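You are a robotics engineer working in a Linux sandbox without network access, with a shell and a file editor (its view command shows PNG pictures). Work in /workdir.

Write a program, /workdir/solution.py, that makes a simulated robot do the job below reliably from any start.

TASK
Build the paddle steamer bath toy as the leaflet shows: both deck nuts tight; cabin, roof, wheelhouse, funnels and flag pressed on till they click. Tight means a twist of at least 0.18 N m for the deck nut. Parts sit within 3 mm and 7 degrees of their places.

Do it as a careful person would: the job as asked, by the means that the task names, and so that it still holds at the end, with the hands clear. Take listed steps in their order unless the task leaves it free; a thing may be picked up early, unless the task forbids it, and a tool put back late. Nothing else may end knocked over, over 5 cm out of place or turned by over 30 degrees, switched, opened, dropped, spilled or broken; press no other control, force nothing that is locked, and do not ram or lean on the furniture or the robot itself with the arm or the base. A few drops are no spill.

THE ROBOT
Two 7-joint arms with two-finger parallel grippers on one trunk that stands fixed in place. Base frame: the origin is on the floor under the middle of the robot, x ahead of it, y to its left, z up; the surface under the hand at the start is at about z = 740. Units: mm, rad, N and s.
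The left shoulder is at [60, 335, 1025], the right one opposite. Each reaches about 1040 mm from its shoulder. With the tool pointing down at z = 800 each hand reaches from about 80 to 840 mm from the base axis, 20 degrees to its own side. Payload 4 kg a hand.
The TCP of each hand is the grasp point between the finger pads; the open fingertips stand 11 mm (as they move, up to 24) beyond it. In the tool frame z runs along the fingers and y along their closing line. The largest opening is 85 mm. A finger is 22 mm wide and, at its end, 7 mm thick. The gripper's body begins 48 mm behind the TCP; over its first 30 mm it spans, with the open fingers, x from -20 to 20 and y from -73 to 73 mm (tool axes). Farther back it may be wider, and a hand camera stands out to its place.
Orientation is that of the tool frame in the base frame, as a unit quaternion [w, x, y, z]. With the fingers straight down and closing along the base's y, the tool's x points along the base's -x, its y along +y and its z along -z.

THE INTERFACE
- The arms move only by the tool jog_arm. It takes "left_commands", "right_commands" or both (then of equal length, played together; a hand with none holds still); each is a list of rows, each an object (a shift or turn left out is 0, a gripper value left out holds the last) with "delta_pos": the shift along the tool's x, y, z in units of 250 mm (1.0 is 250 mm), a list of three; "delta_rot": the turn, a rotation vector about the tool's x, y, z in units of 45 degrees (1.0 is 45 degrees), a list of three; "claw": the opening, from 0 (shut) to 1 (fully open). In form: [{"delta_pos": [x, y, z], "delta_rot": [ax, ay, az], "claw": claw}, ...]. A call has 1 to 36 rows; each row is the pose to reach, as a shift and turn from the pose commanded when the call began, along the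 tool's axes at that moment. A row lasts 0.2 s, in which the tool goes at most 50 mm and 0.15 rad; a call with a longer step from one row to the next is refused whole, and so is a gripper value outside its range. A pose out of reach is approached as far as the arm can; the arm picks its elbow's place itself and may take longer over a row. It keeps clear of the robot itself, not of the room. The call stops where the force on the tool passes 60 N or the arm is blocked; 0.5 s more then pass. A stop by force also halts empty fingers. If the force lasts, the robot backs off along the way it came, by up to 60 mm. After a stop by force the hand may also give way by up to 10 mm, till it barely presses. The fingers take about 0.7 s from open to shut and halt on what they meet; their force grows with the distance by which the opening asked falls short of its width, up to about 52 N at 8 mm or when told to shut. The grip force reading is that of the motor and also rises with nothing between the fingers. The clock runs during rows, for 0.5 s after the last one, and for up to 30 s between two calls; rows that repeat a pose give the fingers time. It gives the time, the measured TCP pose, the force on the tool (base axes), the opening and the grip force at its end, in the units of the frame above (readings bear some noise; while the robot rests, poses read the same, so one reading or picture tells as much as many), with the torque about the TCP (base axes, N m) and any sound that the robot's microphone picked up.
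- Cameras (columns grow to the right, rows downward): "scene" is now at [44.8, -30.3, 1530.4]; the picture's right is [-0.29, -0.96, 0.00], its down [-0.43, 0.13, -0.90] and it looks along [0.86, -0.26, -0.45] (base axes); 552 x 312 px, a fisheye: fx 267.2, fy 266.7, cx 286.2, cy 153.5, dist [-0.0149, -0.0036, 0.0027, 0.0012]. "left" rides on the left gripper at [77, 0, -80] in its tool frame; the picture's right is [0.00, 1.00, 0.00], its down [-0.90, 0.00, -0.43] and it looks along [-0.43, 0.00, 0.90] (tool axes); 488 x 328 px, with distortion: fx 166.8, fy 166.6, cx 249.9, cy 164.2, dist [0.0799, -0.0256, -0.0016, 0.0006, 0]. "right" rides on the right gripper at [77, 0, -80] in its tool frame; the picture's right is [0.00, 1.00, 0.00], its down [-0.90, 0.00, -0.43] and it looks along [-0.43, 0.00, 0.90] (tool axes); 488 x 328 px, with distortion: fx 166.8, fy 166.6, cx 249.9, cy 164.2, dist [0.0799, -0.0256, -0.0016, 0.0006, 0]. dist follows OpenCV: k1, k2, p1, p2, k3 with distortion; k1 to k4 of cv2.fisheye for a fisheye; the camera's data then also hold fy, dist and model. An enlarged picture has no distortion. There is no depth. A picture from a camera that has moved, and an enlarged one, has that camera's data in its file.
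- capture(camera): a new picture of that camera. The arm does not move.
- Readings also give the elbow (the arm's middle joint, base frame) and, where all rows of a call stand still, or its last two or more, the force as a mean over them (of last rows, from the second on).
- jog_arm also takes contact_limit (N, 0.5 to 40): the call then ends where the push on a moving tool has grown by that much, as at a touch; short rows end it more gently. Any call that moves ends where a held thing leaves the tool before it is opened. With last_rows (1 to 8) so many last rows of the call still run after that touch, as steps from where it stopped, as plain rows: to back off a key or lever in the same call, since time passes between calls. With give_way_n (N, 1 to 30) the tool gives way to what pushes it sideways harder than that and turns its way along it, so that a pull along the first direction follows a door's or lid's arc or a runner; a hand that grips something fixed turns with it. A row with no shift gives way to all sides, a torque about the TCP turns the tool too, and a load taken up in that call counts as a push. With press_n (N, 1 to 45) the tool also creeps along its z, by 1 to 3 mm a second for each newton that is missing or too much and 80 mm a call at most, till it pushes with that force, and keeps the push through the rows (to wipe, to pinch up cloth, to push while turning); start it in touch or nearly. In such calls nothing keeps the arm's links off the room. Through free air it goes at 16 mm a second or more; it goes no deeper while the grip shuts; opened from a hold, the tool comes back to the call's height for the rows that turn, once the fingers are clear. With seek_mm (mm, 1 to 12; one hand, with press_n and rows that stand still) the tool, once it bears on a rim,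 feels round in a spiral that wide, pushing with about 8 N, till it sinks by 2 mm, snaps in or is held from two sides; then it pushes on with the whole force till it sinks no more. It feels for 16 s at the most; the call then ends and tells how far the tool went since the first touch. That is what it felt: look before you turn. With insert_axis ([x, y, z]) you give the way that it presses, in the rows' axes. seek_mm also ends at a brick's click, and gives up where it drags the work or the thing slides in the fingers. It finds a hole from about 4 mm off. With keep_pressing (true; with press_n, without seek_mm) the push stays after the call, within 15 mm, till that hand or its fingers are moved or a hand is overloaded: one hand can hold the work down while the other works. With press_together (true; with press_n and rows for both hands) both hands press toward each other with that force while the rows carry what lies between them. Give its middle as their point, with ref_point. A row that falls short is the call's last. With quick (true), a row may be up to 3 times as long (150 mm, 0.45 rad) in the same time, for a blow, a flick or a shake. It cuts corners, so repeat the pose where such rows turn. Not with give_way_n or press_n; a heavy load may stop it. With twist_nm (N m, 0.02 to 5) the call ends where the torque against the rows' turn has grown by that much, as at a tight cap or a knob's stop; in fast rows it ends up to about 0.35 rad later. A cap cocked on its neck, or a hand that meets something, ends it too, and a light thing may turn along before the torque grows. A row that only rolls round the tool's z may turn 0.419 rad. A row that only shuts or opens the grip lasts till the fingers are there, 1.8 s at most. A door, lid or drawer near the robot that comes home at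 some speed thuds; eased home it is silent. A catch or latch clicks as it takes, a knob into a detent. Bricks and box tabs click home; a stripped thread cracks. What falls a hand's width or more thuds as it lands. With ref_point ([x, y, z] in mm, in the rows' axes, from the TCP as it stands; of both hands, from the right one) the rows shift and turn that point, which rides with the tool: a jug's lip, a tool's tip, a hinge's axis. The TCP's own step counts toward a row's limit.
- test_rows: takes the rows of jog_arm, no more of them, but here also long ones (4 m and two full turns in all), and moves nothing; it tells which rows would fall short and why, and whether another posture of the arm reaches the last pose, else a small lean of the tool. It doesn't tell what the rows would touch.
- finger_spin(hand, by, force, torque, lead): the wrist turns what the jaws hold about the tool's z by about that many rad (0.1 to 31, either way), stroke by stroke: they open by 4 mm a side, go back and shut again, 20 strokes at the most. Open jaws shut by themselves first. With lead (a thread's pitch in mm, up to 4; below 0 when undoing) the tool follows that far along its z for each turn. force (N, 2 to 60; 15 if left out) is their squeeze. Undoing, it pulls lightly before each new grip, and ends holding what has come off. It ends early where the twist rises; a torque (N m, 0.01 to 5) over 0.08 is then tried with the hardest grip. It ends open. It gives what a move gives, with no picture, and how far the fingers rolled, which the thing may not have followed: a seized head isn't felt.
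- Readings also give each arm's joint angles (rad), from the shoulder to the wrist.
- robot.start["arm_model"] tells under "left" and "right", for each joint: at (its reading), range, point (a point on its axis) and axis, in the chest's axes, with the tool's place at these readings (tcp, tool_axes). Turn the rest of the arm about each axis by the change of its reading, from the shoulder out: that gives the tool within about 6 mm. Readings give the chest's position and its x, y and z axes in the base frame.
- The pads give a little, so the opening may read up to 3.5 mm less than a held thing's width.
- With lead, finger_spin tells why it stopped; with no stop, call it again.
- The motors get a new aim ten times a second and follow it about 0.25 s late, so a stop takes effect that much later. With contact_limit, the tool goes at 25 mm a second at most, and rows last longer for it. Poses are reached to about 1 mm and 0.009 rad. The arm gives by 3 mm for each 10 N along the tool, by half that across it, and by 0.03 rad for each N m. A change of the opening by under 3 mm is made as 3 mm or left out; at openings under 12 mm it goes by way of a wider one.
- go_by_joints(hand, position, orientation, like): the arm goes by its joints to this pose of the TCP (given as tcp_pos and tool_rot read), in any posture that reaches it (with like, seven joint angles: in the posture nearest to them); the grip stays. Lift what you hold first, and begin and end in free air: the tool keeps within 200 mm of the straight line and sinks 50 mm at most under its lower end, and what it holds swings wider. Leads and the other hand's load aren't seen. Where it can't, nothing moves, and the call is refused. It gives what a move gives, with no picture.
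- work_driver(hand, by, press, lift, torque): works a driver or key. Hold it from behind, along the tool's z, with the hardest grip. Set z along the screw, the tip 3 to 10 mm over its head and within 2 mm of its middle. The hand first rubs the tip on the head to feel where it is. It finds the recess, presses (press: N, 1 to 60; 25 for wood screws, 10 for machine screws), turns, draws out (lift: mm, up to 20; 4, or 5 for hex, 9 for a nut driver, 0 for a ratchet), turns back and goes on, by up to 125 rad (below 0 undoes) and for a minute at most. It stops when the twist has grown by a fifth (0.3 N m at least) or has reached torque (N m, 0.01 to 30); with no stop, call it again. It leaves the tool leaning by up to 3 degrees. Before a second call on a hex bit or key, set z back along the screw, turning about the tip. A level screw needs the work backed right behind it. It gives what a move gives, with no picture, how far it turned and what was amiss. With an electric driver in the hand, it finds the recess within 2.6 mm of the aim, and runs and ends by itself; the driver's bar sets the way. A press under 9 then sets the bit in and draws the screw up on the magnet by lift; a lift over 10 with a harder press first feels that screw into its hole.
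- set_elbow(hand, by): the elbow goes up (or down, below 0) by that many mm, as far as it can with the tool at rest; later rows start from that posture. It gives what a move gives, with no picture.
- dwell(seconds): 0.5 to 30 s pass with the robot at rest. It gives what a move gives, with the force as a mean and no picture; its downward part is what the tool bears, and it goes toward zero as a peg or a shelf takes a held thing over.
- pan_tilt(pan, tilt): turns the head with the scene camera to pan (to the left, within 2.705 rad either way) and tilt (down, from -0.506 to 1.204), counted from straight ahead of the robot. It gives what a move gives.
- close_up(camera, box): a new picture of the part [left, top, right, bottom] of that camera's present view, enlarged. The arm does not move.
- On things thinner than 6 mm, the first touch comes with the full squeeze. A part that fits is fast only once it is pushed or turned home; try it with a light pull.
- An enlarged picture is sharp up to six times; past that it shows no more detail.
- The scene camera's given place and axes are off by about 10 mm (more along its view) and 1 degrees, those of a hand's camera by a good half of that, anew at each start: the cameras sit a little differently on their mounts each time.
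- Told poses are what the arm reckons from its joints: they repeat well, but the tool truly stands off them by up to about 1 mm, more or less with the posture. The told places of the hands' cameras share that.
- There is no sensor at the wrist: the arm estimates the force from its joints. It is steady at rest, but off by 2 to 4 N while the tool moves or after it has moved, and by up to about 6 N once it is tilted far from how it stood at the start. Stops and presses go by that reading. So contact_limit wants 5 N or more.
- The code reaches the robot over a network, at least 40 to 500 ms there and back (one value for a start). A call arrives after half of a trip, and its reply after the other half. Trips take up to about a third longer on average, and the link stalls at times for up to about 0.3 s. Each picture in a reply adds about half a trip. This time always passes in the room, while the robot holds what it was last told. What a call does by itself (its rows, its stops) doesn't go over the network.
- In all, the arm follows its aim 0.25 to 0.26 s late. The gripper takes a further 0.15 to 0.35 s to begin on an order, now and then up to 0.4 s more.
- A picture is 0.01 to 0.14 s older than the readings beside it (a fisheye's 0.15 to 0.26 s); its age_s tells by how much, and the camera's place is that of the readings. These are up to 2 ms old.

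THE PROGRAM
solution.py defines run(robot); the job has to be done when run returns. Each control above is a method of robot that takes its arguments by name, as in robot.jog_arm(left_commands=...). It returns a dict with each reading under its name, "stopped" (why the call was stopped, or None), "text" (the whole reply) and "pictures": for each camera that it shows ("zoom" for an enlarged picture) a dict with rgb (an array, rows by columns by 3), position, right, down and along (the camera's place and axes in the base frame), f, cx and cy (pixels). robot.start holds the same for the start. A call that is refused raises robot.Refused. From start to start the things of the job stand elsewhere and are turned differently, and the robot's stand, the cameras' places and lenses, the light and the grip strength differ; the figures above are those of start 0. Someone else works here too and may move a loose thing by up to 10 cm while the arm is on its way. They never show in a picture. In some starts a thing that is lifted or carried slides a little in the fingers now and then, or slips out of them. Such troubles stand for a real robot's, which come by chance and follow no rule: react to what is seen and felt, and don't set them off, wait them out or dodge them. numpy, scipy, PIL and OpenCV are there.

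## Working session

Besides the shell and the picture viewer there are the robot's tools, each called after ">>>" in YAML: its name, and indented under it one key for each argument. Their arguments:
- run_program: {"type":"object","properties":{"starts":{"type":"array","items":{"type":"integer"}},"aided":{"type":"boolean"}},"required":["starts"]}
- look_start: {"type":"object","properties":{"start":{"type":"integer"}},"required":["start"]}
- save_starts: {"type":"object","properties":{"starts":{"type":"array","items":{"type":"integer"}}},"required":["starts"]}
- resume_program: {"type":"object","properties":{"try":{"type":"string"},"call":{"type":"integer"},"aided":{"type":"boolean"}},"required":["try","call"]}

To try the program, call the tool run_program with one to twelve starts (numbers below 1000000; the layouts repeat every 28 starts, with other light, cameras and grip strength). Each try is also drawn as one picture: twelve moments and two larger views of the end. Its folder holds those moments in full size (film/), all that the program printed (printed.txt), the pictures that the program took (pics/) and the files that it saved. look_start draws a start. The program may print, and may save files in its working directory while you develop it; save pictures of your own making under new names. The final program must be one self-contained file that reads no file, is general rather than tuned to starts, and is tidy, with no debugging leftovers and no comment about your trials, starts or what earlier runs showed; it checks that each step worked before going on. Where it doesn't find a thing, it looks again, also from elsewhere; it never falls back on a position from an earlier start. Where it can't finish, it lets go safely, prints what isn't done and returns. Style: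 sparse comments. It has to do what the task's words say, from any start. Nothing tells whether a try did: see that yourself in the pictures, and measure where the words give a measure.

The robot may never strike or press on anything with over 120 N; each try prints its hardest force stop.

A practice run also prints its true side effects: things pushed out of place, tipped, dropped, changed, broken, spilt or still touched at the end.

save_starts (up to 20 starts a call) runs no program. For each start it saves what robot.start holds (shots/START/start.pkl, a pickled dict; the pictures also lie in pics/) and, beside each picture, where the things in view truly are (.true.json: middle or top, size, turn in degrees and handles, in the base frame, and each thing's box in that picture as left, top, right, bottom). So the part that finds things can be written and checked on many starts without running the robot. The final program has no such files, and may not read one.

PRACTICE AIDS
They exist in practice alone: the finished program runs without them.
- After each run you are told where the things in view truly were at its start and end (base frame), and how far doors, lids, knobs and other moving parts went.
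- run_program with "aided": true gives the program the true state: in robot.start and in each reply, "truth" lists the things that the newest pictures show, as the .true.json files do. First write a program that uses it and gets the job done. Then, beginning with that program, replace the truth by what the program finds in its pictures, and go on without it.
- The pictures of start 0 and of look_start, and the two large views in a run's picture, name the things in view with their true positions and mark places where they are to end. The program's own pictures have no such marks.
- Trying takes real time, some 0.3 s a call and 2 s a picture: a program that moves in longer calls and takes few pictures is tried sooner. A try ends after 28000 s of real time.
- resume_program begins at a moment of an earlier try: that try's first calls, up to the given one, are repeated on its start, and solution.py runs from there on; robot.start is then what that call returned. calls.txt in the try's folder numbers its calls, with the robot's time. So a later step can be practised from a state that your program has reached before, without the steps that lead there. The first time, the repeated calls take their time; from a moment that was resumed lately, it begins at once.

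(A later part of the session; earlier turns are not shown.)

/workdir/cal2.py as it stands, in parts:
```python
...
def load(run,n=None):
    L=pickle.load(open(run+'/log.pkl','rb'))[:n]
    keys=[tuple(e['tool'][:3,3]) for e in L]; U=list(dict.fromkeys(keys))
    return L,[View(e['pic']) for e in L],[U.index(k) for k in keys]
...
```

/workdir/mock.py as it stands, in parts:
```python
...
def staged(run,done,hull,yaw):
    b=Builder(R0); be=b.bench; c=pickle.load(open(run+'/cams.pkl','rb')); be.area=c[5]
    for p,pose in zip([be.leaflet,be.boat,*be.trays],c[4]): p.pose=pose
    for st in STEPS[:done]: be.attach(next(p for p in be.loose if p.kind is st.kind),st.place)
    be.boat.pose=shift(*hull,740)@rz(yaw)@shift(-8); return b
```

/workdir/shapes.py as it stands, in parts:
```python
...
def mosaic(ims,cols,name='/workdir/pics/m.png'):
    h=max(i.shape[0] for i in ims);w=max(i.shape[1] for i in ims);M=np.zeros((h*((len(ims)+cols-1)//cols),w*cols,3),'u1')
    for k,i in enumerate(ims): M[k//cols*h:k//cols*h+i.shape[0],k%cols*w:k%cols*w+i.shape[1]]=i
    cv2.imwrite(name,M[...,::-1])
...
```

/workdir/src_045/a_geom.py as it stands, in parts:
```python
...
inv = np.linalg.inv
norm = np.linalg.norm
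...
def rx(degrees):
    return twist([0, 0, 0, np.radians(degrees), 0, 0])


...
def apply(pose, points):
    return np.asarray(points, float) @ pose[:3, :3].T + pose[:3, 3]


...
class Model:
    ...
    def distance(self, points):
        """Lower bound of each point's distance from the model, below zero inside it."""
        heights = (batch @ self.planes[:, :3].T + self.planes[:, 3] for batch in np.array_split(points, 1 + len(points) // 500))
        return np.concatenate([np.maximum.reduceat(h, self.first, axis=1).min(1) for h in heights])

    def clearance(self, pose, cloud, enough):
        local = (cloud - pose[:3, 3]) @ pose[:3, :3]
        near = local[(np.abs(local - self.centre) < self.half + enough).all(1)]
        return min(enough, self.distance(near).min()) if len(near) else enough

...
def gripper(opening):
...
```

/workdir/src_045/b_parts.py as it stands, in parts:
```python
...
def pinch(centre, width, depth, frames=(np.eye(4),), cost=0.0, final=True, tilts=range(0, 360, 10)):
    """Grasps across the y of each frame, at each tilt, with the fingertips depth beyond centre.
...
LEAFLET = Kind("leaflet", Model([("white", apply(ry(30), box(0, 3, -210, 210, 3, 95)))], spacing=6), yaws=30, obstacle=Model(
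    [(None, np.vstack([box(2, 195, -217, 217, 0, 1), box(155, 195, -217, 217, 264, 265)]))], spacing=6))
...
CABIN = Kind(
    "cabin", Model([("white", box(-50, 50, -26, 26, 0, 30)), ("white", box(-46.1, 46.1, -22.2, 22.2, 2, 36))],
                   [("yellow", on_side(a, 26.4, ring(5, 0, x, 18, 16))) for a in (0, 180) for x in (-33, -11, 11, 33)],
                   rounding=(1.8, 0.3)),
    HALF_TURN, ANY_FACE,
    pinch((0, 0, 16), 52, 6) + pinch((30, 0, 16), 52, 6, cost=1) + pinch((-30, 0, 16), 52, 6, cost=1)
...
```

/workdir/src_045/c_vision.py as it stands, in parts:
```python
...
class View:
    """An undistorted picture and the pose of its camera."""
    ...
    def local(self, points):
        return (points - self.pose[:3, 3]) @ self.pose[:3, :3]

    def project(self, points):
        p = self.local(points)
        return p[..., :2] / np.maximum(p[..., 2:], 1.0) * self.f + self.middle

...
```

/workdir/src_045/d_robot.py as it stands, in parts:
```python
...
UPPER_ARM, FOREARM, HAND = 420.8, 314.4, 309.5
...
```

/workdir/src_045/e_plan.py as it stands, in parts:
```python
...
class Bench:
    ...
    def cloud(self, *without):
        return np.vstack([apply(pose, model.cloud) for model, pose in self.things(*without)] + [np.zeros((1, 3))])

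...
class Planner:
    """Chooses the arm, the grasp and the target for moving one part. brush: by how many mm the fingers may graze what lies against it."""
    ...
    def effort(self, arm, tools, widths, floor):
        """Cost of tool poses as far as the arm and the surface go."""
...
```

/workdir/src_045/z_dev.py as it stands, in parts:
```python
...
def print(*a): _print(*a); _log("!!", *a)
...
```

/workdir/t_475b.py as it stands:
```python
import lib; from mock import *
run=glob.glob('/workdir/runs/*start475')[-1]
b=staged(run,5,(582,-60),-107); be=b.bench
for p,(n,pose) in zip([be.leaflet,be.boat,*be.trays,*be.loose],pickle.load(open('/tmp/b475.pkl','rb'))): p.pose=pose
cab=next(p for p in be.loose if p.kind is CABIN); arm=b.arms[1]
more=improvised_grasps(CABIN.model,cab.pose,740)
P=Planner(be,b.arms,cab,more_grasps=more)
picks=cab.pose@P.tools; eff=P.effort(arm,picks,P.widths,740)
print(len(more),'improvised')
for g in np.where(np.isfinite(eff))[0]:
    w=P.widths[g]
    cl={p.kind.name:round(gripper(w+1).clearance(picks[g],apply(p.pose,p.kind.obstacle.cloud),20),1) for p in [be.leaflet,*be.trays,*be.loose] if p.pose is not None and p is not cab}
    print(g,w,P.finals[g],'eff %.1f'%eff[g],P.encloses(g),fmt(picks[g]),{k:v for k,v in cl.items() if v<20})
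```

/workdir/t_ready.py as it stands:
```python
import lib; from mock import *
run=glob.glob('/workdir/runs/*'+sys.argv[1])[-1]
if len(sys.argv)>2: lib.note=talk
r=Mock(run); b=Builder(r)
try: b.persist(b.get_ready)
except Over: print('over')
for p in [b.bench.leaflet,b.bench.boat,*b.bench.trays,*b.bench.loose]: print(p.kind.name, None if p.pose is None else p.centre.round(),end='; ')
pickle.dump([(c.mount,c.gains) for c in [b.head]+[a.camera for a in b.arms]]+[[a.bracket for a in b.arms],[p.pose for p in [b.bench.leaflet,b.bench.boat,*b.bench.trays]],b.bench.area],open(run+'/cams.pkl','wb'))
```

```bash
cd /workdir && python3 - <<'E'
import json
for c in ['scene','left','right']:
    for t in json.load(open(f'shots/27/pics/000_{c}.true.json'))['things']:
        if any(k in t['name'] for k in ('leaf','cloth','cabin','rag')): print(c,t)
E
```

```text
scene {'name': 'steamer cabin', 'centre': [882.0, -391.0, 758.0], 'size': [100.0, 52.0, 36.0], 'yaw': -58.0, 'tilt': 0, 'foot_top_z': [740.0, 776.0], 'box': [282, 191, 306, 212]}
scene {'name': 'cabin roof', 'centre': [705.0, -308.0, 754.0], 'size': [100.0, 52.0, 21.0], 'yaw': -90.0, 'tilt': 0, 'foot_top_z': [744.0, 765.0], 'box': [276, 227, 302, 243]}
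left {'name': 'steamer cabin', 'centre': [882.0, -391.0, 758.0], 'size': [100.0, 52.0, 36.0], 'yaw': -58.0, 'tilt': 0, 'foot_top_z': [740.0, 776.0], 'box': [79, 219, 125, 251]}
left {'name': 'cabin roof', 'centre': [705.0, -308.0, 754.0], 'size': [100.0, 52.0, 21.0], 'yaw': -90.0, 'tilt': 0, 'foot_top_z': [744.0, 765.0], 'box': [87, 173, 136, 192]}
right {'name': 'steamer cabin', 'centre': [882.0, -391.0, 758.0], 'size': [100.0, 52.0, 36.0], 'yaw': -58.0, 'tilt': 0, 'foot_top_z': [740.0, 776.0], 'box': [198, 244, 234, 274]}
right {'name': 'cabin roof', 'centre': [705.0, -308.0, 754.0], 'size': [100.0, 52.0, 21.0], 'yaw': -90.0, 'tilt': 0, 'foot_top_z': [744.0, 765.0], 'box': [223, 204, 260, 221]}
```

```bash
cd /workdir && cat >> t_475b.py <<'E'
c=pickle.load(open(run+'/cams.pkl','rb'))
ims=[]
for n in (408,411,430,414):
    v=View(pic(run,n),*c[2]); im=cv2.resize(np.clip(v.rgb,0,255).astype('u1'),None,fx=1.6,fy=1.6)
    k=apply(be.leaflet.pose,np.array([[2,-217,0],[195,-217,0],[195,-217,265],[155,-217,265],[2,-217,0],[2,-100,0]],float))
    for a,bb in zip(k,k[1:]):
        w=np.linspace(a,bb,60); w=w[v.local(w)[:,2]>5]
        for q in (v.project(w)+.5)*1.6: 
            if np.abs(q).max()<3000: cv2.circle(im,tuple(np.round(q).astype(int)),1,(255,0,255),-1)
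    ims.append(im)
mosaic(ims,2)
for g in (64,208):
    m=gripper(53); cl=apply(be.leaflet.pose,LEAFLET.obstacle.cloud); loc=apply(inv(picks[g]),cl); d=m.distance(loc)
    print(g,(d<0.5).sum(),'tool',loc[d<0.5].min(0),loc[d<0.5].max(0),'leaflet',LEAFLET.obstacle.cloud[d<0.5].min(0),LEAFLET.obstacle.cloud[d<0.5].max(0))
E
python3 t_475b.py | tail -2; (python3 t_ready.py start419 v | grep leaflet | cut -c1-200); grep -h -i "leaflet\|plan cabin " runs/028_start167/printed.txt runs/037_start307/printed.txt runs/028_start167/*.txt runs/037_start307/*.txt | head -20
```

```text
64 13 tool [-12.92 -68.12 -63.53] [  6.79 -57.65 -46.82] leaflet [  34.89 -217.     53.8 ] [  46.72 -205.38   77.8 ]
208 20 tool [-14.13 -63.4  -38.7 ] [ 14.43 -48.2  -21.44] leaflet [  20.91 -217.     33.63] [  38.39 -195.02   63.29]
  spot leaflet 0.85 1.00 <867.1 -121.0 739.8 h 6 3 -46>
  spot leaflet 0.86 0.99 <859.2 -109.2 740.8 h 8 6 -47>
leaflet [ 888. -109.  781.]; hull [675. -77. 770.]; green tray [ 686. -357.  743.]; grey tray [677. 285. 745.]; paddle wheel axle [705. 139. 769.]; deck [681. 337. 754.]; cabin [ 878. -387.  758.]; ca
#1 spot leaflet 0.83 1.00 <864.3 -116.6 740.2 r 2.7 2.3 7.4>
#20 spot leaflet 0.87 0.99 <863.3 -110.9 740.3 r 3.9 2.9 7.8>
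#177 plan cabin right True 3.52 52 66.0 61.0 [882.5 -384.3 767.0 -0.59 -0.39 -0.00 -58.4] [584.0 -69.3 814.1 0.67 -0.18 0.00 74.5]
#182 plan cabin right True 3.06 52 66.0 61.0 [878.8 -383.8 767.0 -0.59 -0.36 -0.00 -58.5] [584.0 -69.3 814.1 0.67 -0.18 0.00 74.5]
#208 plan cabin roof right True 1.04 52 66 66 [708.6 -333.8 766.0 -0.01 -0.01 -0.00 -89.8] [578.4 -85.0 839.3 0.00 -0.00 0.00 -105.4]
#216 plan cabin roof right True 0.62 52 66 66 [706.4 -333.0 765.9 0.00 0.00 0.00 -90.3] [578.4 -85.0 839.3 0.00 -0.00 0.00 -105.4]
#0 spot leaflet 0.79 1.00 <858.9 -109.0 740.2 r 1.0 1.8 3.0>
#13 spot leaflet 0.83 0.98 <860.7 -103.5 739.4 r 1.2 1.4 3.6>
#195 plan cabin right True 7.20 52 55.0 61.0 [873.7 -380.8 766.9 -0.59 -0.36 -0.00 -58.3] [583.7 -71.8 814.6 0.66 -0.20 0.00 72.9]
#199 plan cabin right True 6.28 52 55.0 66 [862.2 -358.7 767.2 -0.59 -0.37 -0.00 -58.2] [574.9 -100.4 814.7 0.66 -0.20 0.00 72.9]
#203 plan cabin right True 6.28 52 55.0 66 [862.4 -359.0 767.6 -0.59 -0.37 -0.00 -58.2] [574.9 -100.4 814.7 0.66 -0.20 0.00 72.9]
#240 plan cabin roof right True 1.05 52 66 66 [707.2 -332.8 765.5 0.01 0.01 0.00 90.2] [579.7 -87.4 839.8 0.00 -0.00 0.00 73.2]
#248 plan cabin roof right True 0.61 52 66 66 [705.5 -333.5 765.8 0.00 -0.00 0.00 90.0] [579.7 -87.4 839.8 0.00 -0.00 0.00 73.2]
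```

View /workdir/pics/m.png

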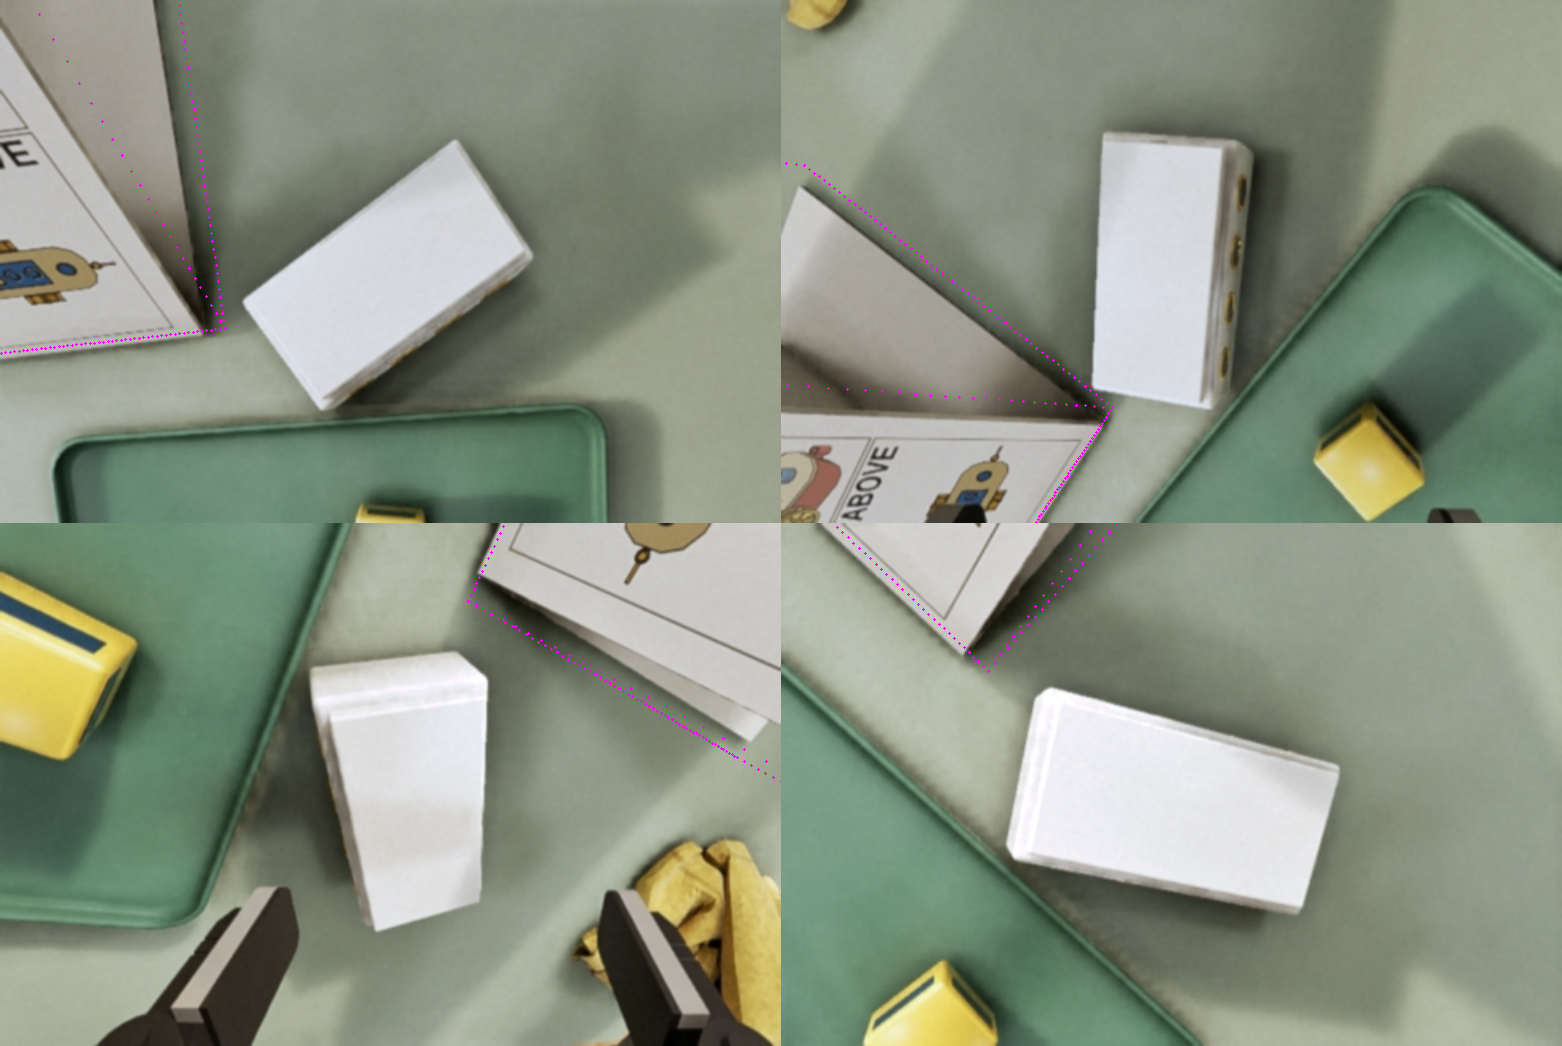

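```bash
cd /workdir && grep -H "plan cabin [lr].* 57.7" runs/*/*.txt | cut -c1-220 | head -20; cat t_mc.py; grep -n "def tip" -A4 src/a_geom.py
```

```text
runs/020_start64/log.txt:#221 plan cabin right False 13.36 57.7 66.7 71.7 [876.9 -300.6 771.1 0.05 -0.35 0.00 -81.0] [754.0 -125.3 771.0 0.35 -0.00 0.00 0.00]
runs/020_start64/log.txt:#226 plan cabin right False 13.47 57.7 66.7 71.7 [875.9 -300.2 771.5 0.05 -0.34 0.00 -81.4] [750.2 -113.8 771.0 0.25 -0.25 0.00 -45.0]
runs/020_start65/log.txt:#219 plan cabin right False 10.91 57.7 66.7 71.7 [878.1 -317.9 770.8 0.04 -0.37 0.00 -83.5] [750.2 36.2 771.0 0.25 -0.25 0.00 -45.0]
runs/020_start65/log.txt:#225 plan cabin right False 10.35 57.7 66.7 71.7 [878.8 -316.1 771.9 0.04 -0.35 0.00 -83.4] [750.2 36.2 771.0 0.25 -0.25 0.00 -45.0]
runs/024_start162/log.txt:#196 plan cabin right False 11.13 57.7 71.7 71.7 [835.9 -208.9 770.9 0.00 -0.36 0.00 89.8] [754.2 -13.78 771.0 0.25 -0.25 0.00 135.0]
runs/024_start162/log.txt:#203 plan cabin right False 10.67 57.7 71.7 71.7 [833.6 -210.2 774.9 0.00 -0.35 0.00 90.5] [754.2 -13.78 771.0 0.25 -0.25 0.00 135.0]
runs/025_start148/log.txt:#188 plan cabin right False 14.24 57.7 62.7 71.7 [875.5 -300.2 770.9 0.04 -0.36 0.00 -81.3] [752.0 -125.3 771.0 0.35 -0.00 0.00 -0.00]
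runs/025_start148/log.txt:#194 plan cabin right False 13.23 57.7 66.7 71.7 [876.1 -300.4 772.2 0.05 -0.31 0.00 -80.6] [752.0 -125.3 771.0 0.35 -0.00 0.00 -0.00]
runs/025_start149/log.txt:#194 plan cabin right False 11.17 57.7 66.7 71.7 [878.7 -318.4 770.9 0.03 -0.36 0.00 -83.6] [750.2 26.2 771.0 0.25 -0.25 0.00 -45.0]
runs/025_start149/log.txt:#199 plan cabin right False 10.54 57.7 66.7 71.7 [878.6 -316.7 771.3 0.04 -0.35 0.00 -83.5] [750.2 26.2 771.0 0.25 -0.25 0.00 -45.0]
runs/028_start165/log.txt:#282 plan cabin roof right True 1.04 52 66 66 [704.2 -233.2 766.0 -0.00 -0.01 -0.00 90.4] [617.3 36.6 839.8 -0.00 0.00 0.00 57.7]
runs/028_start165/log.txt:#290 plan cabin roof right True 0.61 52 66 66 [704.4 -233.6 765.9 0.00 0.00 0.00 90.0] [617.3 36.6 839.8 -0.00 0.00 0.00 57.7]
runs/030_start148/log.txt:#250 plan cabin right False 14.07 57.7 66.7 71.7 [875.3 -300.5 770.9 0.04 -0.36 0.00 -81.4] [754.0 -115.3 771.0 0.35 -0.00 0.00 -0.00]
runs/030_start148/log.txt:#256 plan cabin right False 12.67 57.7 66.7 71.7 [875.5 -299.8 771.8 0.06 -0.34 0.00 -80.8] [754.0 -115.3 771.0 0.35 -0.00 0.00 -0.00]
runs/030_start149/log.txt:#274 plan cabin right False 10.78 57.7 66.7 71.7 [878.5 -318.6 770.9 0.03 -0.36 0.00 -83.7] [750.2 36.2 771.0 0.25 -0.25 0.00 -45.0]
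runs/030_start149/log.txt:#280 plan cabin right False 10.26 57.7 66.7 71.7 [879.6 -316.2 772.2 0.04 -0.35 0.00 -83.5] [750.2 36.2 771.0 0.25 -0.25 0.00 -45.0]
runs/030_start162/log.txt:#220 plan cabin right False 13.09 57.7 71.7 71.7 [835.0 -209.4 770.8 0.00 -0.36 0.00 -90.4] [676.0 -455.3 771.0 0.35 -0.00 0.00 0.00]
runs/030_start162/log.txt:#226 plan cabin right False 12.80 57.7 71.7 71.7 [833.3 -209.1 774.8 0.00 -0.35 0.00 -89.6] [742.2 -453.8 771.0 0.25 -0.25 0.00 -45.0]
runs/030_start162/log.txt:#307 plan cabin roof right True 0.49 52 66 66 [755.0 -212.3 765.3 0.18 0.00 0.00 89.9] [662.6 97.4 838.9 0.15 -0.09 0.00 57.7]
runs/030_start162/log.txt:#315 plan cabin roof right True 0.21 52 66 66 [766.0 -210.7 765.5 0.18 -0.00 0.00 89.6] [662.6 97.4 838.9 0.15 -0.09 0.00 57.7]
from lib import *
for seed in map(int,sys.argv[1:]):
    k=seed%28; rng=np.random.default_rng(seed)
    w=true_bench(k); b=w.bench
    dx=b.trays[0].pose[0,3]-683; b.area[0]+=50*(dx>25)
    if os.environ.get('STAND'):
        d=np.array([(50*(rng.random()<0.5))-50*(dx>25), rng.choice([-100,-50,0,50,100])+10-b.area[2:].mean()])
    else: d=np.zeros(2)
    d=d+rng.uniform(-6,6,2)
    for p in [b.leaflet,b.boat,*b.trays,*b.loose]:
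        if p.pose is not None: p.pose=shift(*d)@p.pose
    b.area=b.area+[d[0],0,d[1],d[1]]+rng.uniform(-6,6,4)
    out=[]; t0=time.time()
    try:
        B=b.berths(*w.arms)
        for p in b.in_the_way(B[0][0]): m=Planner(b,w.arms,p).off(B[0][0]); p.pose=m.target; out.append('clear '+p.kind.name)
        m=Planner(b,w.arms,b.boat).towards([x for x in B if not b.in_the_way(x[0])]); b.boat.pose=b.berth=m.target; out.append('hull %.1f %s'%(m.cost,m.target[:2,3].round()))
    except (Setback,AttributeError) as e: print(seed,k,d.round(),'HULL FAIL',e,flush=True); continue
    for i,step in enumerate(STEPS):
        if i in (3,4,5,8,11): b.boat.pose=b.berth@shift(*rng.uniform(-11,11,2))@rz(rng.uniform(-6,6))
        part=next(p for p in b.loose if p.kind is step.kind); s=''
        if part.pose is None: b.attach(part,step.place); continue
        try:
            for n in range(4):
                seat=b.boat.pose@step.place
                m=Planner(b,w.arms,part).towards([(seat, 0)] + [(seat @ a, 2 + turn_between(a, np.eye(4)) / 180) for a in step.askew])
                s+=' %s%.0f(%.0f>%.0f)'%(m.arm.name[0],m.cost,180-lean(part.pose@m.grasp.tool),180-lean(m.target@m.grasp.tool)); part.pose=m.target
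                if m.final: break
            else: s+=' LOOP'
        except (Setback,AttributeError): s+=' FAIL'
        if n>1 or 'FAIL' in s: out.append(step.kind.name.split()[-1][:6]+s)
        try:
            def touch(arms,pt,keep=()):
                sp=Part(SPOT); sp.pose=shift(*apply(b.boat.pose,pt))@shift(z=8); m=Planner(b,arms,sp,keep_off=keep).straight_to(sp.pose); t=180-lean(sp.pose@m.grasp.tool)
                if m.cost>4: out.append('touch %s %.0f/%.1f'%(step.kind.name[-5:],t,m.cost))
            if 'FAIL' in s or 'LOOP' in s: part.pose=seat
            if step.askew: Planner(b,w.arms,part,45).straight_to(seat).cost
            if step.fastening=='click': touch(w.arms,apply(step.place,[0,0,step.kind.model.corners[:,2].max()]))
            if step.fastening=='screw':
                far=[MAST_X,0,62] if step.place[0,3]>0 else [102,0,62]; h=w.arms[0 if apply(b.boat.pose,far)[1]>part.centre[1] else 1]
                touch([h],far,[lathe([(r, z) for r in (60, 100, 140) for z in range(80, 400, 15)]) + part.centre]); Planner(b,[h.other],part,4).straight_to(part.pose).cost
        except (Setback,AttributeError) as e: out.append('AFTER FAIL '+step.kind.name)
        b.attach(part,step.place)
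    print(seed,k,d.round(),'%.0fs'%(time.time()-t0),' | '.join(out),flush=True)
211:def tip(opening):
212-    """How far the fingertips stand beyond the TCP."""
213-    return np.sqrt(57 ** 2 - (opening / 2 - 6) ** 2) - 33
214-
215-
```

```bash
cd /workdir && cat > t_475c.py <<'E'
import lib; from mock import *
run=glob.glob('/workdir/runs/*start475')[-1]
b=staged(run,5,(582,-60),-107); be=b.bench
for p,(n,pose) in zip([be.leaflet,be.boat,*be.trays,*be.loose],pickle.load(open('/tmp/b475.pkl','rb'))): p.pose=pose
cab=next(p for p in be.loose if p.kind is CABIN); arm=b.arms[1]
more=[];lab=[]
for roll in (10,15,20,25):
  for z in (16.3,18,20,22):
    for x in (0,-20,20):
      c,s=np.cos(np.radians(roll)),np.sin(np.radians(roll))
      w=round(26*c+(29.5-z)*s+(26+3.6*s)/c,1)
      for tilt in (-30,-20,-10,0,10,20,30):
        g=pinch((x,0,z),w,3.6,[rx(roll),rx(-roll)],3,False,tilts=[tilt]); more+=g; lab+=[(roll,z,x,tilt)]*len(g)
P=Planner(be,b.arms,cab,more_grasps=more); n=len(CABIN.grasps)
picks=cab.pose@P.tools; eff=P.effort(arm,picks,P.widths,740)
for g in np.where(np.isfinite(eff))[0]:
    if g<n or not P.encloses(g): continue
    w=P.widths[g]
    cl={p.kind.name:float(round(gripper(w+9).clearance(picks[g],apply(p.pose,p.kind.obstacle.cloud),20),1)) for p in [be.leaflet,*be.trays,*be.loose] if p.pose is not None and p is not cab}
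    wrist=picks[g][:3,3]-HAND*picks[g][:3,2]-arm.shoulder
    if min(cl.values())>0: print(lab[g-n],w,'eff %.1f'%eff[g],'span %.0f %.0f'%(norm(wrist),norm(wrist+[0,0,50])),fmt(picks[g]),{k:v for k,v in cl.items() if v<20})
E
python3 t_475c.py
```

```text
(10, 16.3, 0, -30) 54.9 eff 1.4 span 698 700 <876.3 -386.0 770.2 h -64 149 -42> {'leaflet': 6.0, 'green tray': 6.7, 'wheelhouse': 12.8}
(10, 16.3, 0, -30) 54.9 eff 2.1 span 698 700 <876.3 -386.0 770.2 h 116 149 -42> {'leaflet': 6.0, 'green tray': 6.7, 'wheelhouse': 12.8}
(10, 16.3, 0, -20) 54.9 eff 1.7 span 720 724 <877.4 -388.3 771.3 h -62 158 -33> {'leaflet': 10.7, 'green tray': 6.9, 'wheelhouse': 17.4}
(10, 16.3, 0, -20) 54.9 eff 2.2 span 720 724 <877.4 -388.3 771.3 h 118 158 -33> {'leaflet': 10.7, 'green tray': 6.9, 'wheelhouse': 17.4}
(10, 16.3, -20, -20) 54.9 eff 1.3 span 710 714 <867.0 -371.2 771.3 h -62 158 -33> {'leaflet': 3.6, 'green tray': 1.2, 'wheelhouse': 8.5}
(10, 16.3, -20, -20) 54.9 eff 1.8 span 710 714 <867.0 -371.2 771.3 h 118 158 -33> {'leaflet': 3.6, 'green tray': 1.2, 'wheelhouse': 8.5}
(10, 16.3, 20, -30) 54.9 eff 1.4 span 707 709 <886.7 -403.0 770.2 h -64 149 -42> {'leaflet': 13.1, 'green tray': 12.9}
(10, 16.3, 20, -30) 54.9 eff 2.2 span 707 709 <886.7 -403.0 770.2 h 116 149 -42> {'leaflet': 13.1, 'green tray': 12.9}
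(10, 18, 0, -30) 54.6 eff 1.4 span 698 700 <876.2 -385.9 771.9 h -64 149 -42> {'leaflet': 6.8, 'green tray': 7.3, 'wheelhouse': 13.5}
(10, 18, 0, -30) 54.6 eff 2.1 span 698 700 <876.2 -385.9 771.9 h 116 149 -42> {'leaflet': 6.8, 'green tray': 7.3, 'wheelhouse': 13.5}
(10, 18, 0, -20) 54.6 eff 1.7 span 720 724 <877.4 -388.2 773.1 h -62 158 -33> {'leaflet': 11.3, 'green tray': 7.3, 'wheelhouse': 18.1}
(10, 18, 0, -20) 54.6 eff 2.3 span 720 724 <877.4 -388.2 773.1 h 118 158 -33> {'leaflet': 11.3, 'green tray': 7.3, 'wheelhouse': 18.1}
(10, 18, -20, -30) 54.6 eff 1.4 span 689 691 <865.8 -368.9 771.9 h -64 149 -42> {'leaflet': 1.5, 'green tray': 1.2, 'wheelhouse': 5.5}
(10, 18, -20, -30) 54.6 eff 2.2 span 689 691 <865.8 -368.9 771.9 h 116 149 -42> {'leaflet': 1.5, 'green tray': 1.2, 'wheelhouse': 5.5}
(10, 18, -20, -20) 54.6 eff 1.3 span 710 714 <867.0 -371.2 773.1 h -62 158 -33> {'leaflet': 3.4, 'green tray': 2.4, 'wheelhouse': 9.1}
(10, 18, -20, -20) 54.6 eff 1.8 span 710 714 <867.0 -371.2 773.1 h 118 158 -33> {'leaflet': 3.4, 'green tray': 2.4, 'wheelhouse': 9.1}
(10, 18, 20, -30) 54.6 eff 1.4 span 707 710 <886.7 -403.0 771.9 h -64 149 -42> {'leaflet': 14.0, 'green tray': 13.3}
(10, 18, 20, -30) 54.6 eff 2.2 span 707 710 <886.7 -403.0 771.9 h 116 149 -42> {'leaflet': 14.0, 'green tray': 13.3}
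(10, 20, 0, -30) 54.3 eff 1.4 span 698 700 <876.2 -385.9 774.0 h -64 149 -42> {'leaflet': 7.8, 'green tray': 7.8, 'wheelhouse': 14.3}
(10, 20, 0, -30) 54.3 eff 2.1 span 698 700 <876.2 -385.9 774.0 h 116 149 -42> {'leaflet': 7.8, 'green tray': 7.8, 'wheelhouse': 14.3}
(10, 20, 0, -20) 54.3 eff 1.8 span 720 724 <877.4 -388.2 775.2 h -62 158 -33> {'leaflet': 11.9, 'green tray': 7.8, 'wheelhouse': 18.6}
(10, 20, 0, -20) 54.3 eff 2.3 span 720 724 <877.4 -388.2 775.2 h 118 158 -33> {'leaflet': 11.9, 'green tray': 7.8, 'wheelhouse': 18.6}
(10, 20, -20, -30) 54.3 eff 1.4 span 689 692 <865.8 -368.9 774.0 h -64 149 -42> {'leaflet': 3.2, 'green tray': 2.8, 'wheelhouse': 6.5}
(10, 20, -20, -30) 54.3 eff 2.2 span 689 692 <865.8 -368.9 774.0 h 116 149 -42> {'leaflet': 3.2, 'green tray': 2.8, 'wheelhouse': 6.5}
(10, 20, -20, -20) 54.3 eff 1.3 span 710 714 <866.9 -371.2 775.2 h -62 158 -33> {'leaflet': 3.2, 'green tray': 3.5, 'wheelhouse': 9.6}
(10, 20, -20, -20) 54.3 eff 1.8 span 710 714 <866.9 -371.2 775.2 h 118 158 -33> {'leaflet': 3.2, 'green tray': 3.5, 'wheelhouse': 9.6}
(10, 20, 20, -30) 54.3 eff 1.4 span 707 710 <886.6 -403.0 774.0 h -64 149 -42> {'leaflet': 14.9, 'green tray': 14.2}
(10, 20, 20, -30) 54.3 eff 2.2 span 707 710 <886.6 -403.0 774.0 h 116 149 -42> {'leaflet': 14.9, 'green tray': 14.2}
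(10, 22, 0, -30) 53.9 eff 1.4 span 698 701 <876.2 -385.9 776.0 h -64 149 -42> {'leaflet': 8.8, 'green tray': 8.4, 'wheelhouse': 15.1}
(10, 22, 0, -30) 53.9 eff 2.1 span 698 701 <876.2 -385.9 776.0 h 116 149 -42> {'leaflet': 8.8, 'green tray': 8.4, 'wheelhouse': 15.1}
(10, 22, 0, -20) 53.9 eff 1.8 span 720 724 <877.3 -388.2 777.2 h -62 158 -33> {'leaflet': 12.6, 'green tray': 8.4, 'wheelhouse': 19.1}
(10, 22, 0, -20) 53.9 eff 2.3 span 720 724 <877.3 -388.2 777.2 h 118 158 -33> {'leaflet': 12.6, 'green tray': 8.4, 'wheelhouse': 19.1}
(10, 22, -20, -30) 53.9 eff 1.4 span 689 692 <865.7 -368.8 776.0 h -64 149 -42> {'leaflet': 3.1, 'green tray': 3.8, 'wheelhouse': 7.5}
(10, 22, -20, -30) 53.9 eff 2.1 span 689 692 <865.7 -368.8 776.0 h 116 149 -42> {'leaflet': 3.1, 'green tray': 3.8, 'wheelhouse': 7.5}
(10, 22, -20, -20) 53.9 eff 1.3 span 710 714 <866.9 -371.2 777.2 h -62 158 -33> {'leaflet': 4.6, 'green tray': 4.4, 'wheelhouse': 10.1}
(10, 22, -20, -20) 53.9 eff 1.8 span 710 714 <866.9 -371.2 777.2 h 118 158 -33> {'leaflet': 4.6, 'green tray': 4.4, 'wheelhouse': 10.1}
(10, 22, 20, -30) 53.9 eff 1.4 span 707 710 <886.6 -403.0 776.0 h -64 149 -42> {'leaflet': 14.6, 'green tray': 15.2}
(10, 22, 20, -30) 53.9 eff 2.2 span 707 710 <886.6 -403.0 776.0 h 116 149 -42> {'leaflet': 14.6, 'green tray': 15.2}
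(15, 16.3, 0, -20) 56.4 eff 1.6 span 697 701 <876.4 -389.0 770.8 h -64 155 -23> {'leaflet': 15.0, 'green tray': 5.8, 'wheelhouse': 13.3}
(15, 16.3, 0, -20) 56.4 eff 2.1 span 697 701 <876.4 -389.0 770.8 h 116 155 -23> {'leaflet': 15.0, 'green tray': 5.8, 'wheelhouse': 13.3}
(15, 16.3, 0, -10) 56.4 eff 2.6 span 726 730 <877.7 -391.4 771.5 h -61 162 -3> {'green tray': 5.9}
(15, 16.3, 0, -10) 56.4 eff 2.9 span 726 730 <877.7 -391.4 771.5 h 119 162 -3> {'green tray': 5.9}
(15, 16.3, 20, -20) 56.4 eff 1.6 span 708 712 <886.9 -406.1 770.8 h -64 155 -23> {'green tray': 12.9}
(15, 16.3, 20, -20) 56.4 eff 2.1 span 708 712 <886.9 -406.1 770.8 h 116 155 -23> {'green tray': 12.9}
(15, 18, 0, -30) 56.0 eff 1.8 span 677 679 <875.3 -386.7 771.4 h -67 147 -34> {'leaflet': 10.0, 'green tray': 5.3, 'wheelhouse': 9.5}
(15, 18, 0, -30) 56.0 eff 2.5 span 677 679 <875.3 -386.7 771.4 h 113 147 -34> {'leaflet': 10.0, 'green tray': 5.3, 'wheelhouse': 9.5}
(15, 18, 0, -20) 56.0 eff 1.6 span 697 701 <876.4 -389.0 772.6 h -64 155 -23> {'leaflet': 14.9, 'green tray': 6.5, 'wheelhouse': 13.8}
(15, 18, 0, -20) 56.0 eff 2.1 span 697 701 <876.4 -389.0 772.6 h 116 155 -23> {'leaflet': 14.9, 'green tray': 6.5, 'wheelhouse': 13.8}
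(15, 18, 0, -10) 56.0 eff 2.7 span 726 730 <877.6 -391.4 773.2 h -61 162 -3> {'green tray': 6.5}
(15, 18, 0, -10) 56.0 eff 2.9 span 726 730 <877.6 -391.4 773.2 h 119 162 -3> {'green tray': 6.5}
(15, 18, -20, -10) 56.0 eff 1.7 span 714 719 <867.2 -374.3 773.2 h -61 162 -3> {'leaflet': 9.5, 'green tray': 0.5, 'wheelhouse': 9.4}
(15, 18, -20, -10) 56.0 eff 1.9 span 714 719 <867.2 -374.3 773.2 h 119 162 -3> {'leaflet': 9.5, 'green tray': 0.5, 'wheelhouse': 9.4}
(15, 18, 20, -30) 56.0 eff 1.8 span 686 688 <885.8 -403.7 771.4 h -67 147 -34> {'leaflet': 17.6, 'green tray': 11.6}
(15, 18, 20, -30) 56.0 eff 2.5 span 686 688 <885.8 -403.7 771.4 h 113 147 -34> {'leaflet': 17.6, 'green tray': 11.6}
(15, 18, 20, -20) 56.0 eff 1.6 span 708 712 <886.8 -406.0 772.6 h -64 155 -23> {'green tray': 13.5}
(15, 18, 20, -20) 56.0 eff 2.1 span 708 712 <886.8 -406.0 772.6 h 116 155 -23> {'green tray': 13.5}
(15, 20, 0, -30) 55.5 eff 1.8 span 676 679 <875.3 -386.6 773.5 h -67 147 -34> {'leaflet': 11.0, 'green tray': 6.3, 'wheelhouse': 10.5}
(15, 20, 0, -30) 55.5 eff 2.5 span 676 679 <875.3 -386.6 773.5 h 113 147 -34> {'leaflet': 11.0, 'green tray': 6.3, 'wheelhouse': 10.5}
(15, 20, 0, -20) 55.5 eff 1.6 span 698 701 <876.4 -389.0 774.6 h -64 155 -23> {'leaflet': 14.9, 'green tray': 7.2, 'wheelhouse': 14.8}
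(15, 20, 0, -20) 55.5 eff 2.1 span 698 701 <876.4 -389.0 774.6 h 116 155 -23> {'leaflet': 14.9, 'green tray': 7.2, 'wheelhouse': 14.8}
(15, 20, 0, -10) 55.5 eff 2.7 span 726 731 <877.6 -391.4 775.3 h -61 162 -3> {'green tray': 7.2}
(15, 20, 0, -10) 55.5 eff 3.0 span 726 731 <877.6 -391.4 775.3 h 119 162 -3> {'green tray': 7.2}
(15, 20, -20, -20) 55.5 eff 1.6 span 687 691 <865.9 -371.9 774.6 h -64 155 -23> {'leaflet': 8.2, 'green tray': 0.9, 'wheelhouse': 6.7}
(15, 20, -20, -20) 55.5 eff 2.1 span 687 691 <865.9 -371.9 774.6 h 116 155 -23> {'leaflet': 8.2, 'green tray': 0.9, 'wheelhouse': 6.7}
(15, 20, -20, -10) 55.5 eff 1.7 span 714 719 <867.2 -374.3 775.3 h -61 162 -3> {'leaflet': 9.2, 'green tray': 2.3, 'wheelhouse': 10.2}
(15, 20, -20, -10) 55.5 eff 2.0 span 714 719 <867.2 -374.3 775.3 h 119 162 -3> {'leaflet': 9.2, 'green tray': 2.3, 'wheelhouse': 10.2}
(15, 20, 20, -30) 55.5 eff 1.8 span 686 688 <885.7 -403.7 773.5 h -67 147 -34> {'leaflet': 18.6, 'green tray': 12.6}
(15, 20, 20, -30) 55.5 eff 2.5 span 686 688 <885.7 -403.7 773.5 h 113 147 -34> {'leaflet': 18.6, 'green tray': 12.6}
(15, 20, 20, -20) 55.5 eff 1.7 span 708 712 <886.8 -406.0 774.7 h -64 155 -23> {'green tray': 14.1}
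(15, 20, 20, -20) 55.5 eff 2.1 span 708 712 <886.8 -406.0 774.7 h 116 155 -23> {'green tray': 14.1}
(15, 22, 0, -20) 54.9 eff 1.6 span 698 702 <876.3 -388.9 776.8 h -64 155 -23> {'leaflet': 15.0, 'green tray': 8.1, 'wheelhouse': 15.9}
(15, 22, 0, -20) 54.9 eff 2.1 span 698 702 <876.3 -388.9 776.8 h 116 155 -23> {'leaflet': 15.0, 'green tray': 8.1, 'wheelhouse': 15.9}
(15, 22, 0, -10) 54.9 eff 2.8 span 726 731 <877.6 -391.4 777.5 h -61 162 -3> {'green tray': 8.1}
(15, 22, 0, -10) 54.9 eff 3.0 span 726 731 <877.6 -391.4 777.5 h 119 162 -3> {'green tray': 8.1}
(15, 22, -20, -20) 54.9 eff 1.6 span 687 691 <865.9 -371.9 776.8 h -64 155 -23> {'leaflet': 8.1, 'green tray': 2.4, 'wheelhouse': 7.5}
(15, 22, -20, -20) 54.9 eff 2.1 span 687 691 <865.9 -371.9 776.8 h 116 155 -23> {'leaflet': 8.1, 'green tray': 2.4, 'wheelhouse': 7.5}
(15, 22, -20, -10) 54.9 eff 1.7 span 714 719 <867.1 -374.3 777.5 h -61 162 -3> {'leaflet': 10.6, 'green tray': 3.6, 'wheelhouse': 11.0}
(15, 22, -20, -10) 54.9 eff 2.0 span 714 719 <867.1 -374.3 777.5 h 119 162 -3> {'leaflet': 10.6, 'green tray': 3.6, 'wheelhouse': 11.0}
(15, 22, 20, -30) 54.9 eff 1.8 span 686 689 <885.7 -403.7 775.6 h -67 147 -34> {'leaflet': 19.6, 'green tray': 13.9}
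(15, 22, 20, -30) 54.9 eff 2.5 span 686 689 <885.7 -403.7 775.6 h 113 147 -34> {'leaflet': 19.6, 'green tray': 13.9}
(15, 22, 20, -20) 54.9 eff 1.7 span 708 712 <886.7 -406.0 776.8 h -64 155 -23> {'green tray': 14.8}
(15, 22, 20, -20) 54.9 eff 2.2 span 708 712 <886.7 -406.0 776.8 h 116 155 -23> {'green tray': 14.8}
(20, 18, 0, -10) 57.3 eff 1.9 span 704 708 <876.6 -392.0 772.6 h -62 158 4> {'green tray': 5.4}
(20, 18, 0, -10) 57.3 eff 2.1 span 704 708 <876.6 -392.0 772.6 h 118 158 4> {'green tray': 5.4}
(20, 18, 20, -10) 57.3 eff 2.2 span 716 720 <887.1 -409.1 772.6 h -62 158 4> {'green tray': 12.4}
(20, 18, 20, -10) 57.3 eff 2.4 span 716 720 <887.1 -409.1 772.6 h 118 158 4> {'green tray': 12.4}
(20, 20, 0, -10) 56.7 eff 1.9 span 704 708 <876.6 -392.0 774.7 h -62 158 4> {'green tray': 6.2}
(20, 20, 0, -10) 56.7 eff 2.1 span 704 708 <876.6 -392.0 774.7 h 118 158 4> {'green tray': 6.2}
(20, 20, -20, 0) 56.7 eff 3.0 span 725 730 <867.5 -377.4 774.9 h -59 160 31> {'leaflet': 14.2, 'green tray': 0.1, 'wheelhouse': 10.1}
(20, 20, -20, 0) 56.7 eff 3.0 span 725 730 <867.5 -377.4 774.9 h 121 160 31> {'leaflet': 14.2, 'green tray': 0.1, 'wheelhouse': 10.1}
(20, 20, 20, -10) 56.7 eff 2.2 span 716 720 <887.0 -409.1 774.7 h -62 158 4> {'green tray': 13.4}
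(20, 20, 20, -10) 56.7 eff 2.4 span 716 720 <887.0 -409.1 774.7 h 118 158 4> {'green tray': 13.4}
(20, 22, 0, -10) 56.0 eff 1.9 span 704 708 <876.5 -392.1 776.8 h -62 158 4> {'green tray': 7.3}
(20, 22, 0, -10) 56.0 eff 2.1 span 704 708 <876.5 -392.1 776.8 h 118 158 4> {'green tray': 7.3}
(20, 22, -20, -10) 56.0 eff 1.8 span 692 697 <866.1 -375.0 776.8 h -62 158 4> {'leaflet': 12.5, 'green tray': 0.4, 'wheelhouse': 7.8}
(20, 22, -20, -10) 56.0 eff 2.1 span 692 697 <866.1 -375.0 776.8 h 118 158 4> {'leaflet': 12.5, 'green tray': 0.4, 'wheelhouse': 7.8}
(20, 22, -20, 0) 56.0 eff 3.0 span 726 730 <867.5 -377.4 777.1 h -59 160 31> {'leaflet': 16.0, 'green tray': 1.6, 'wheelhouse': 11.1}
(20, 22, -20, 0) 56.0 eff 3.0 span 726 730 <867.5 -377.4 777.1 h 121 160 31> {'leaflet': 16.0, 'green tray': 1.6, 'wheelhouse': 11.1}
(25, 20, 0, 0) 57.9 eff 2.7 span 718 722 <876.9 -395.0 774.2 h -59 155 31> {'green tray': 6.2}
(25, 20, 0, 0) 57.9 eff 2.7 span 718 722 <876.9 -395.0 774.2 h 121 155 31> {'green tray': 6.2}
```

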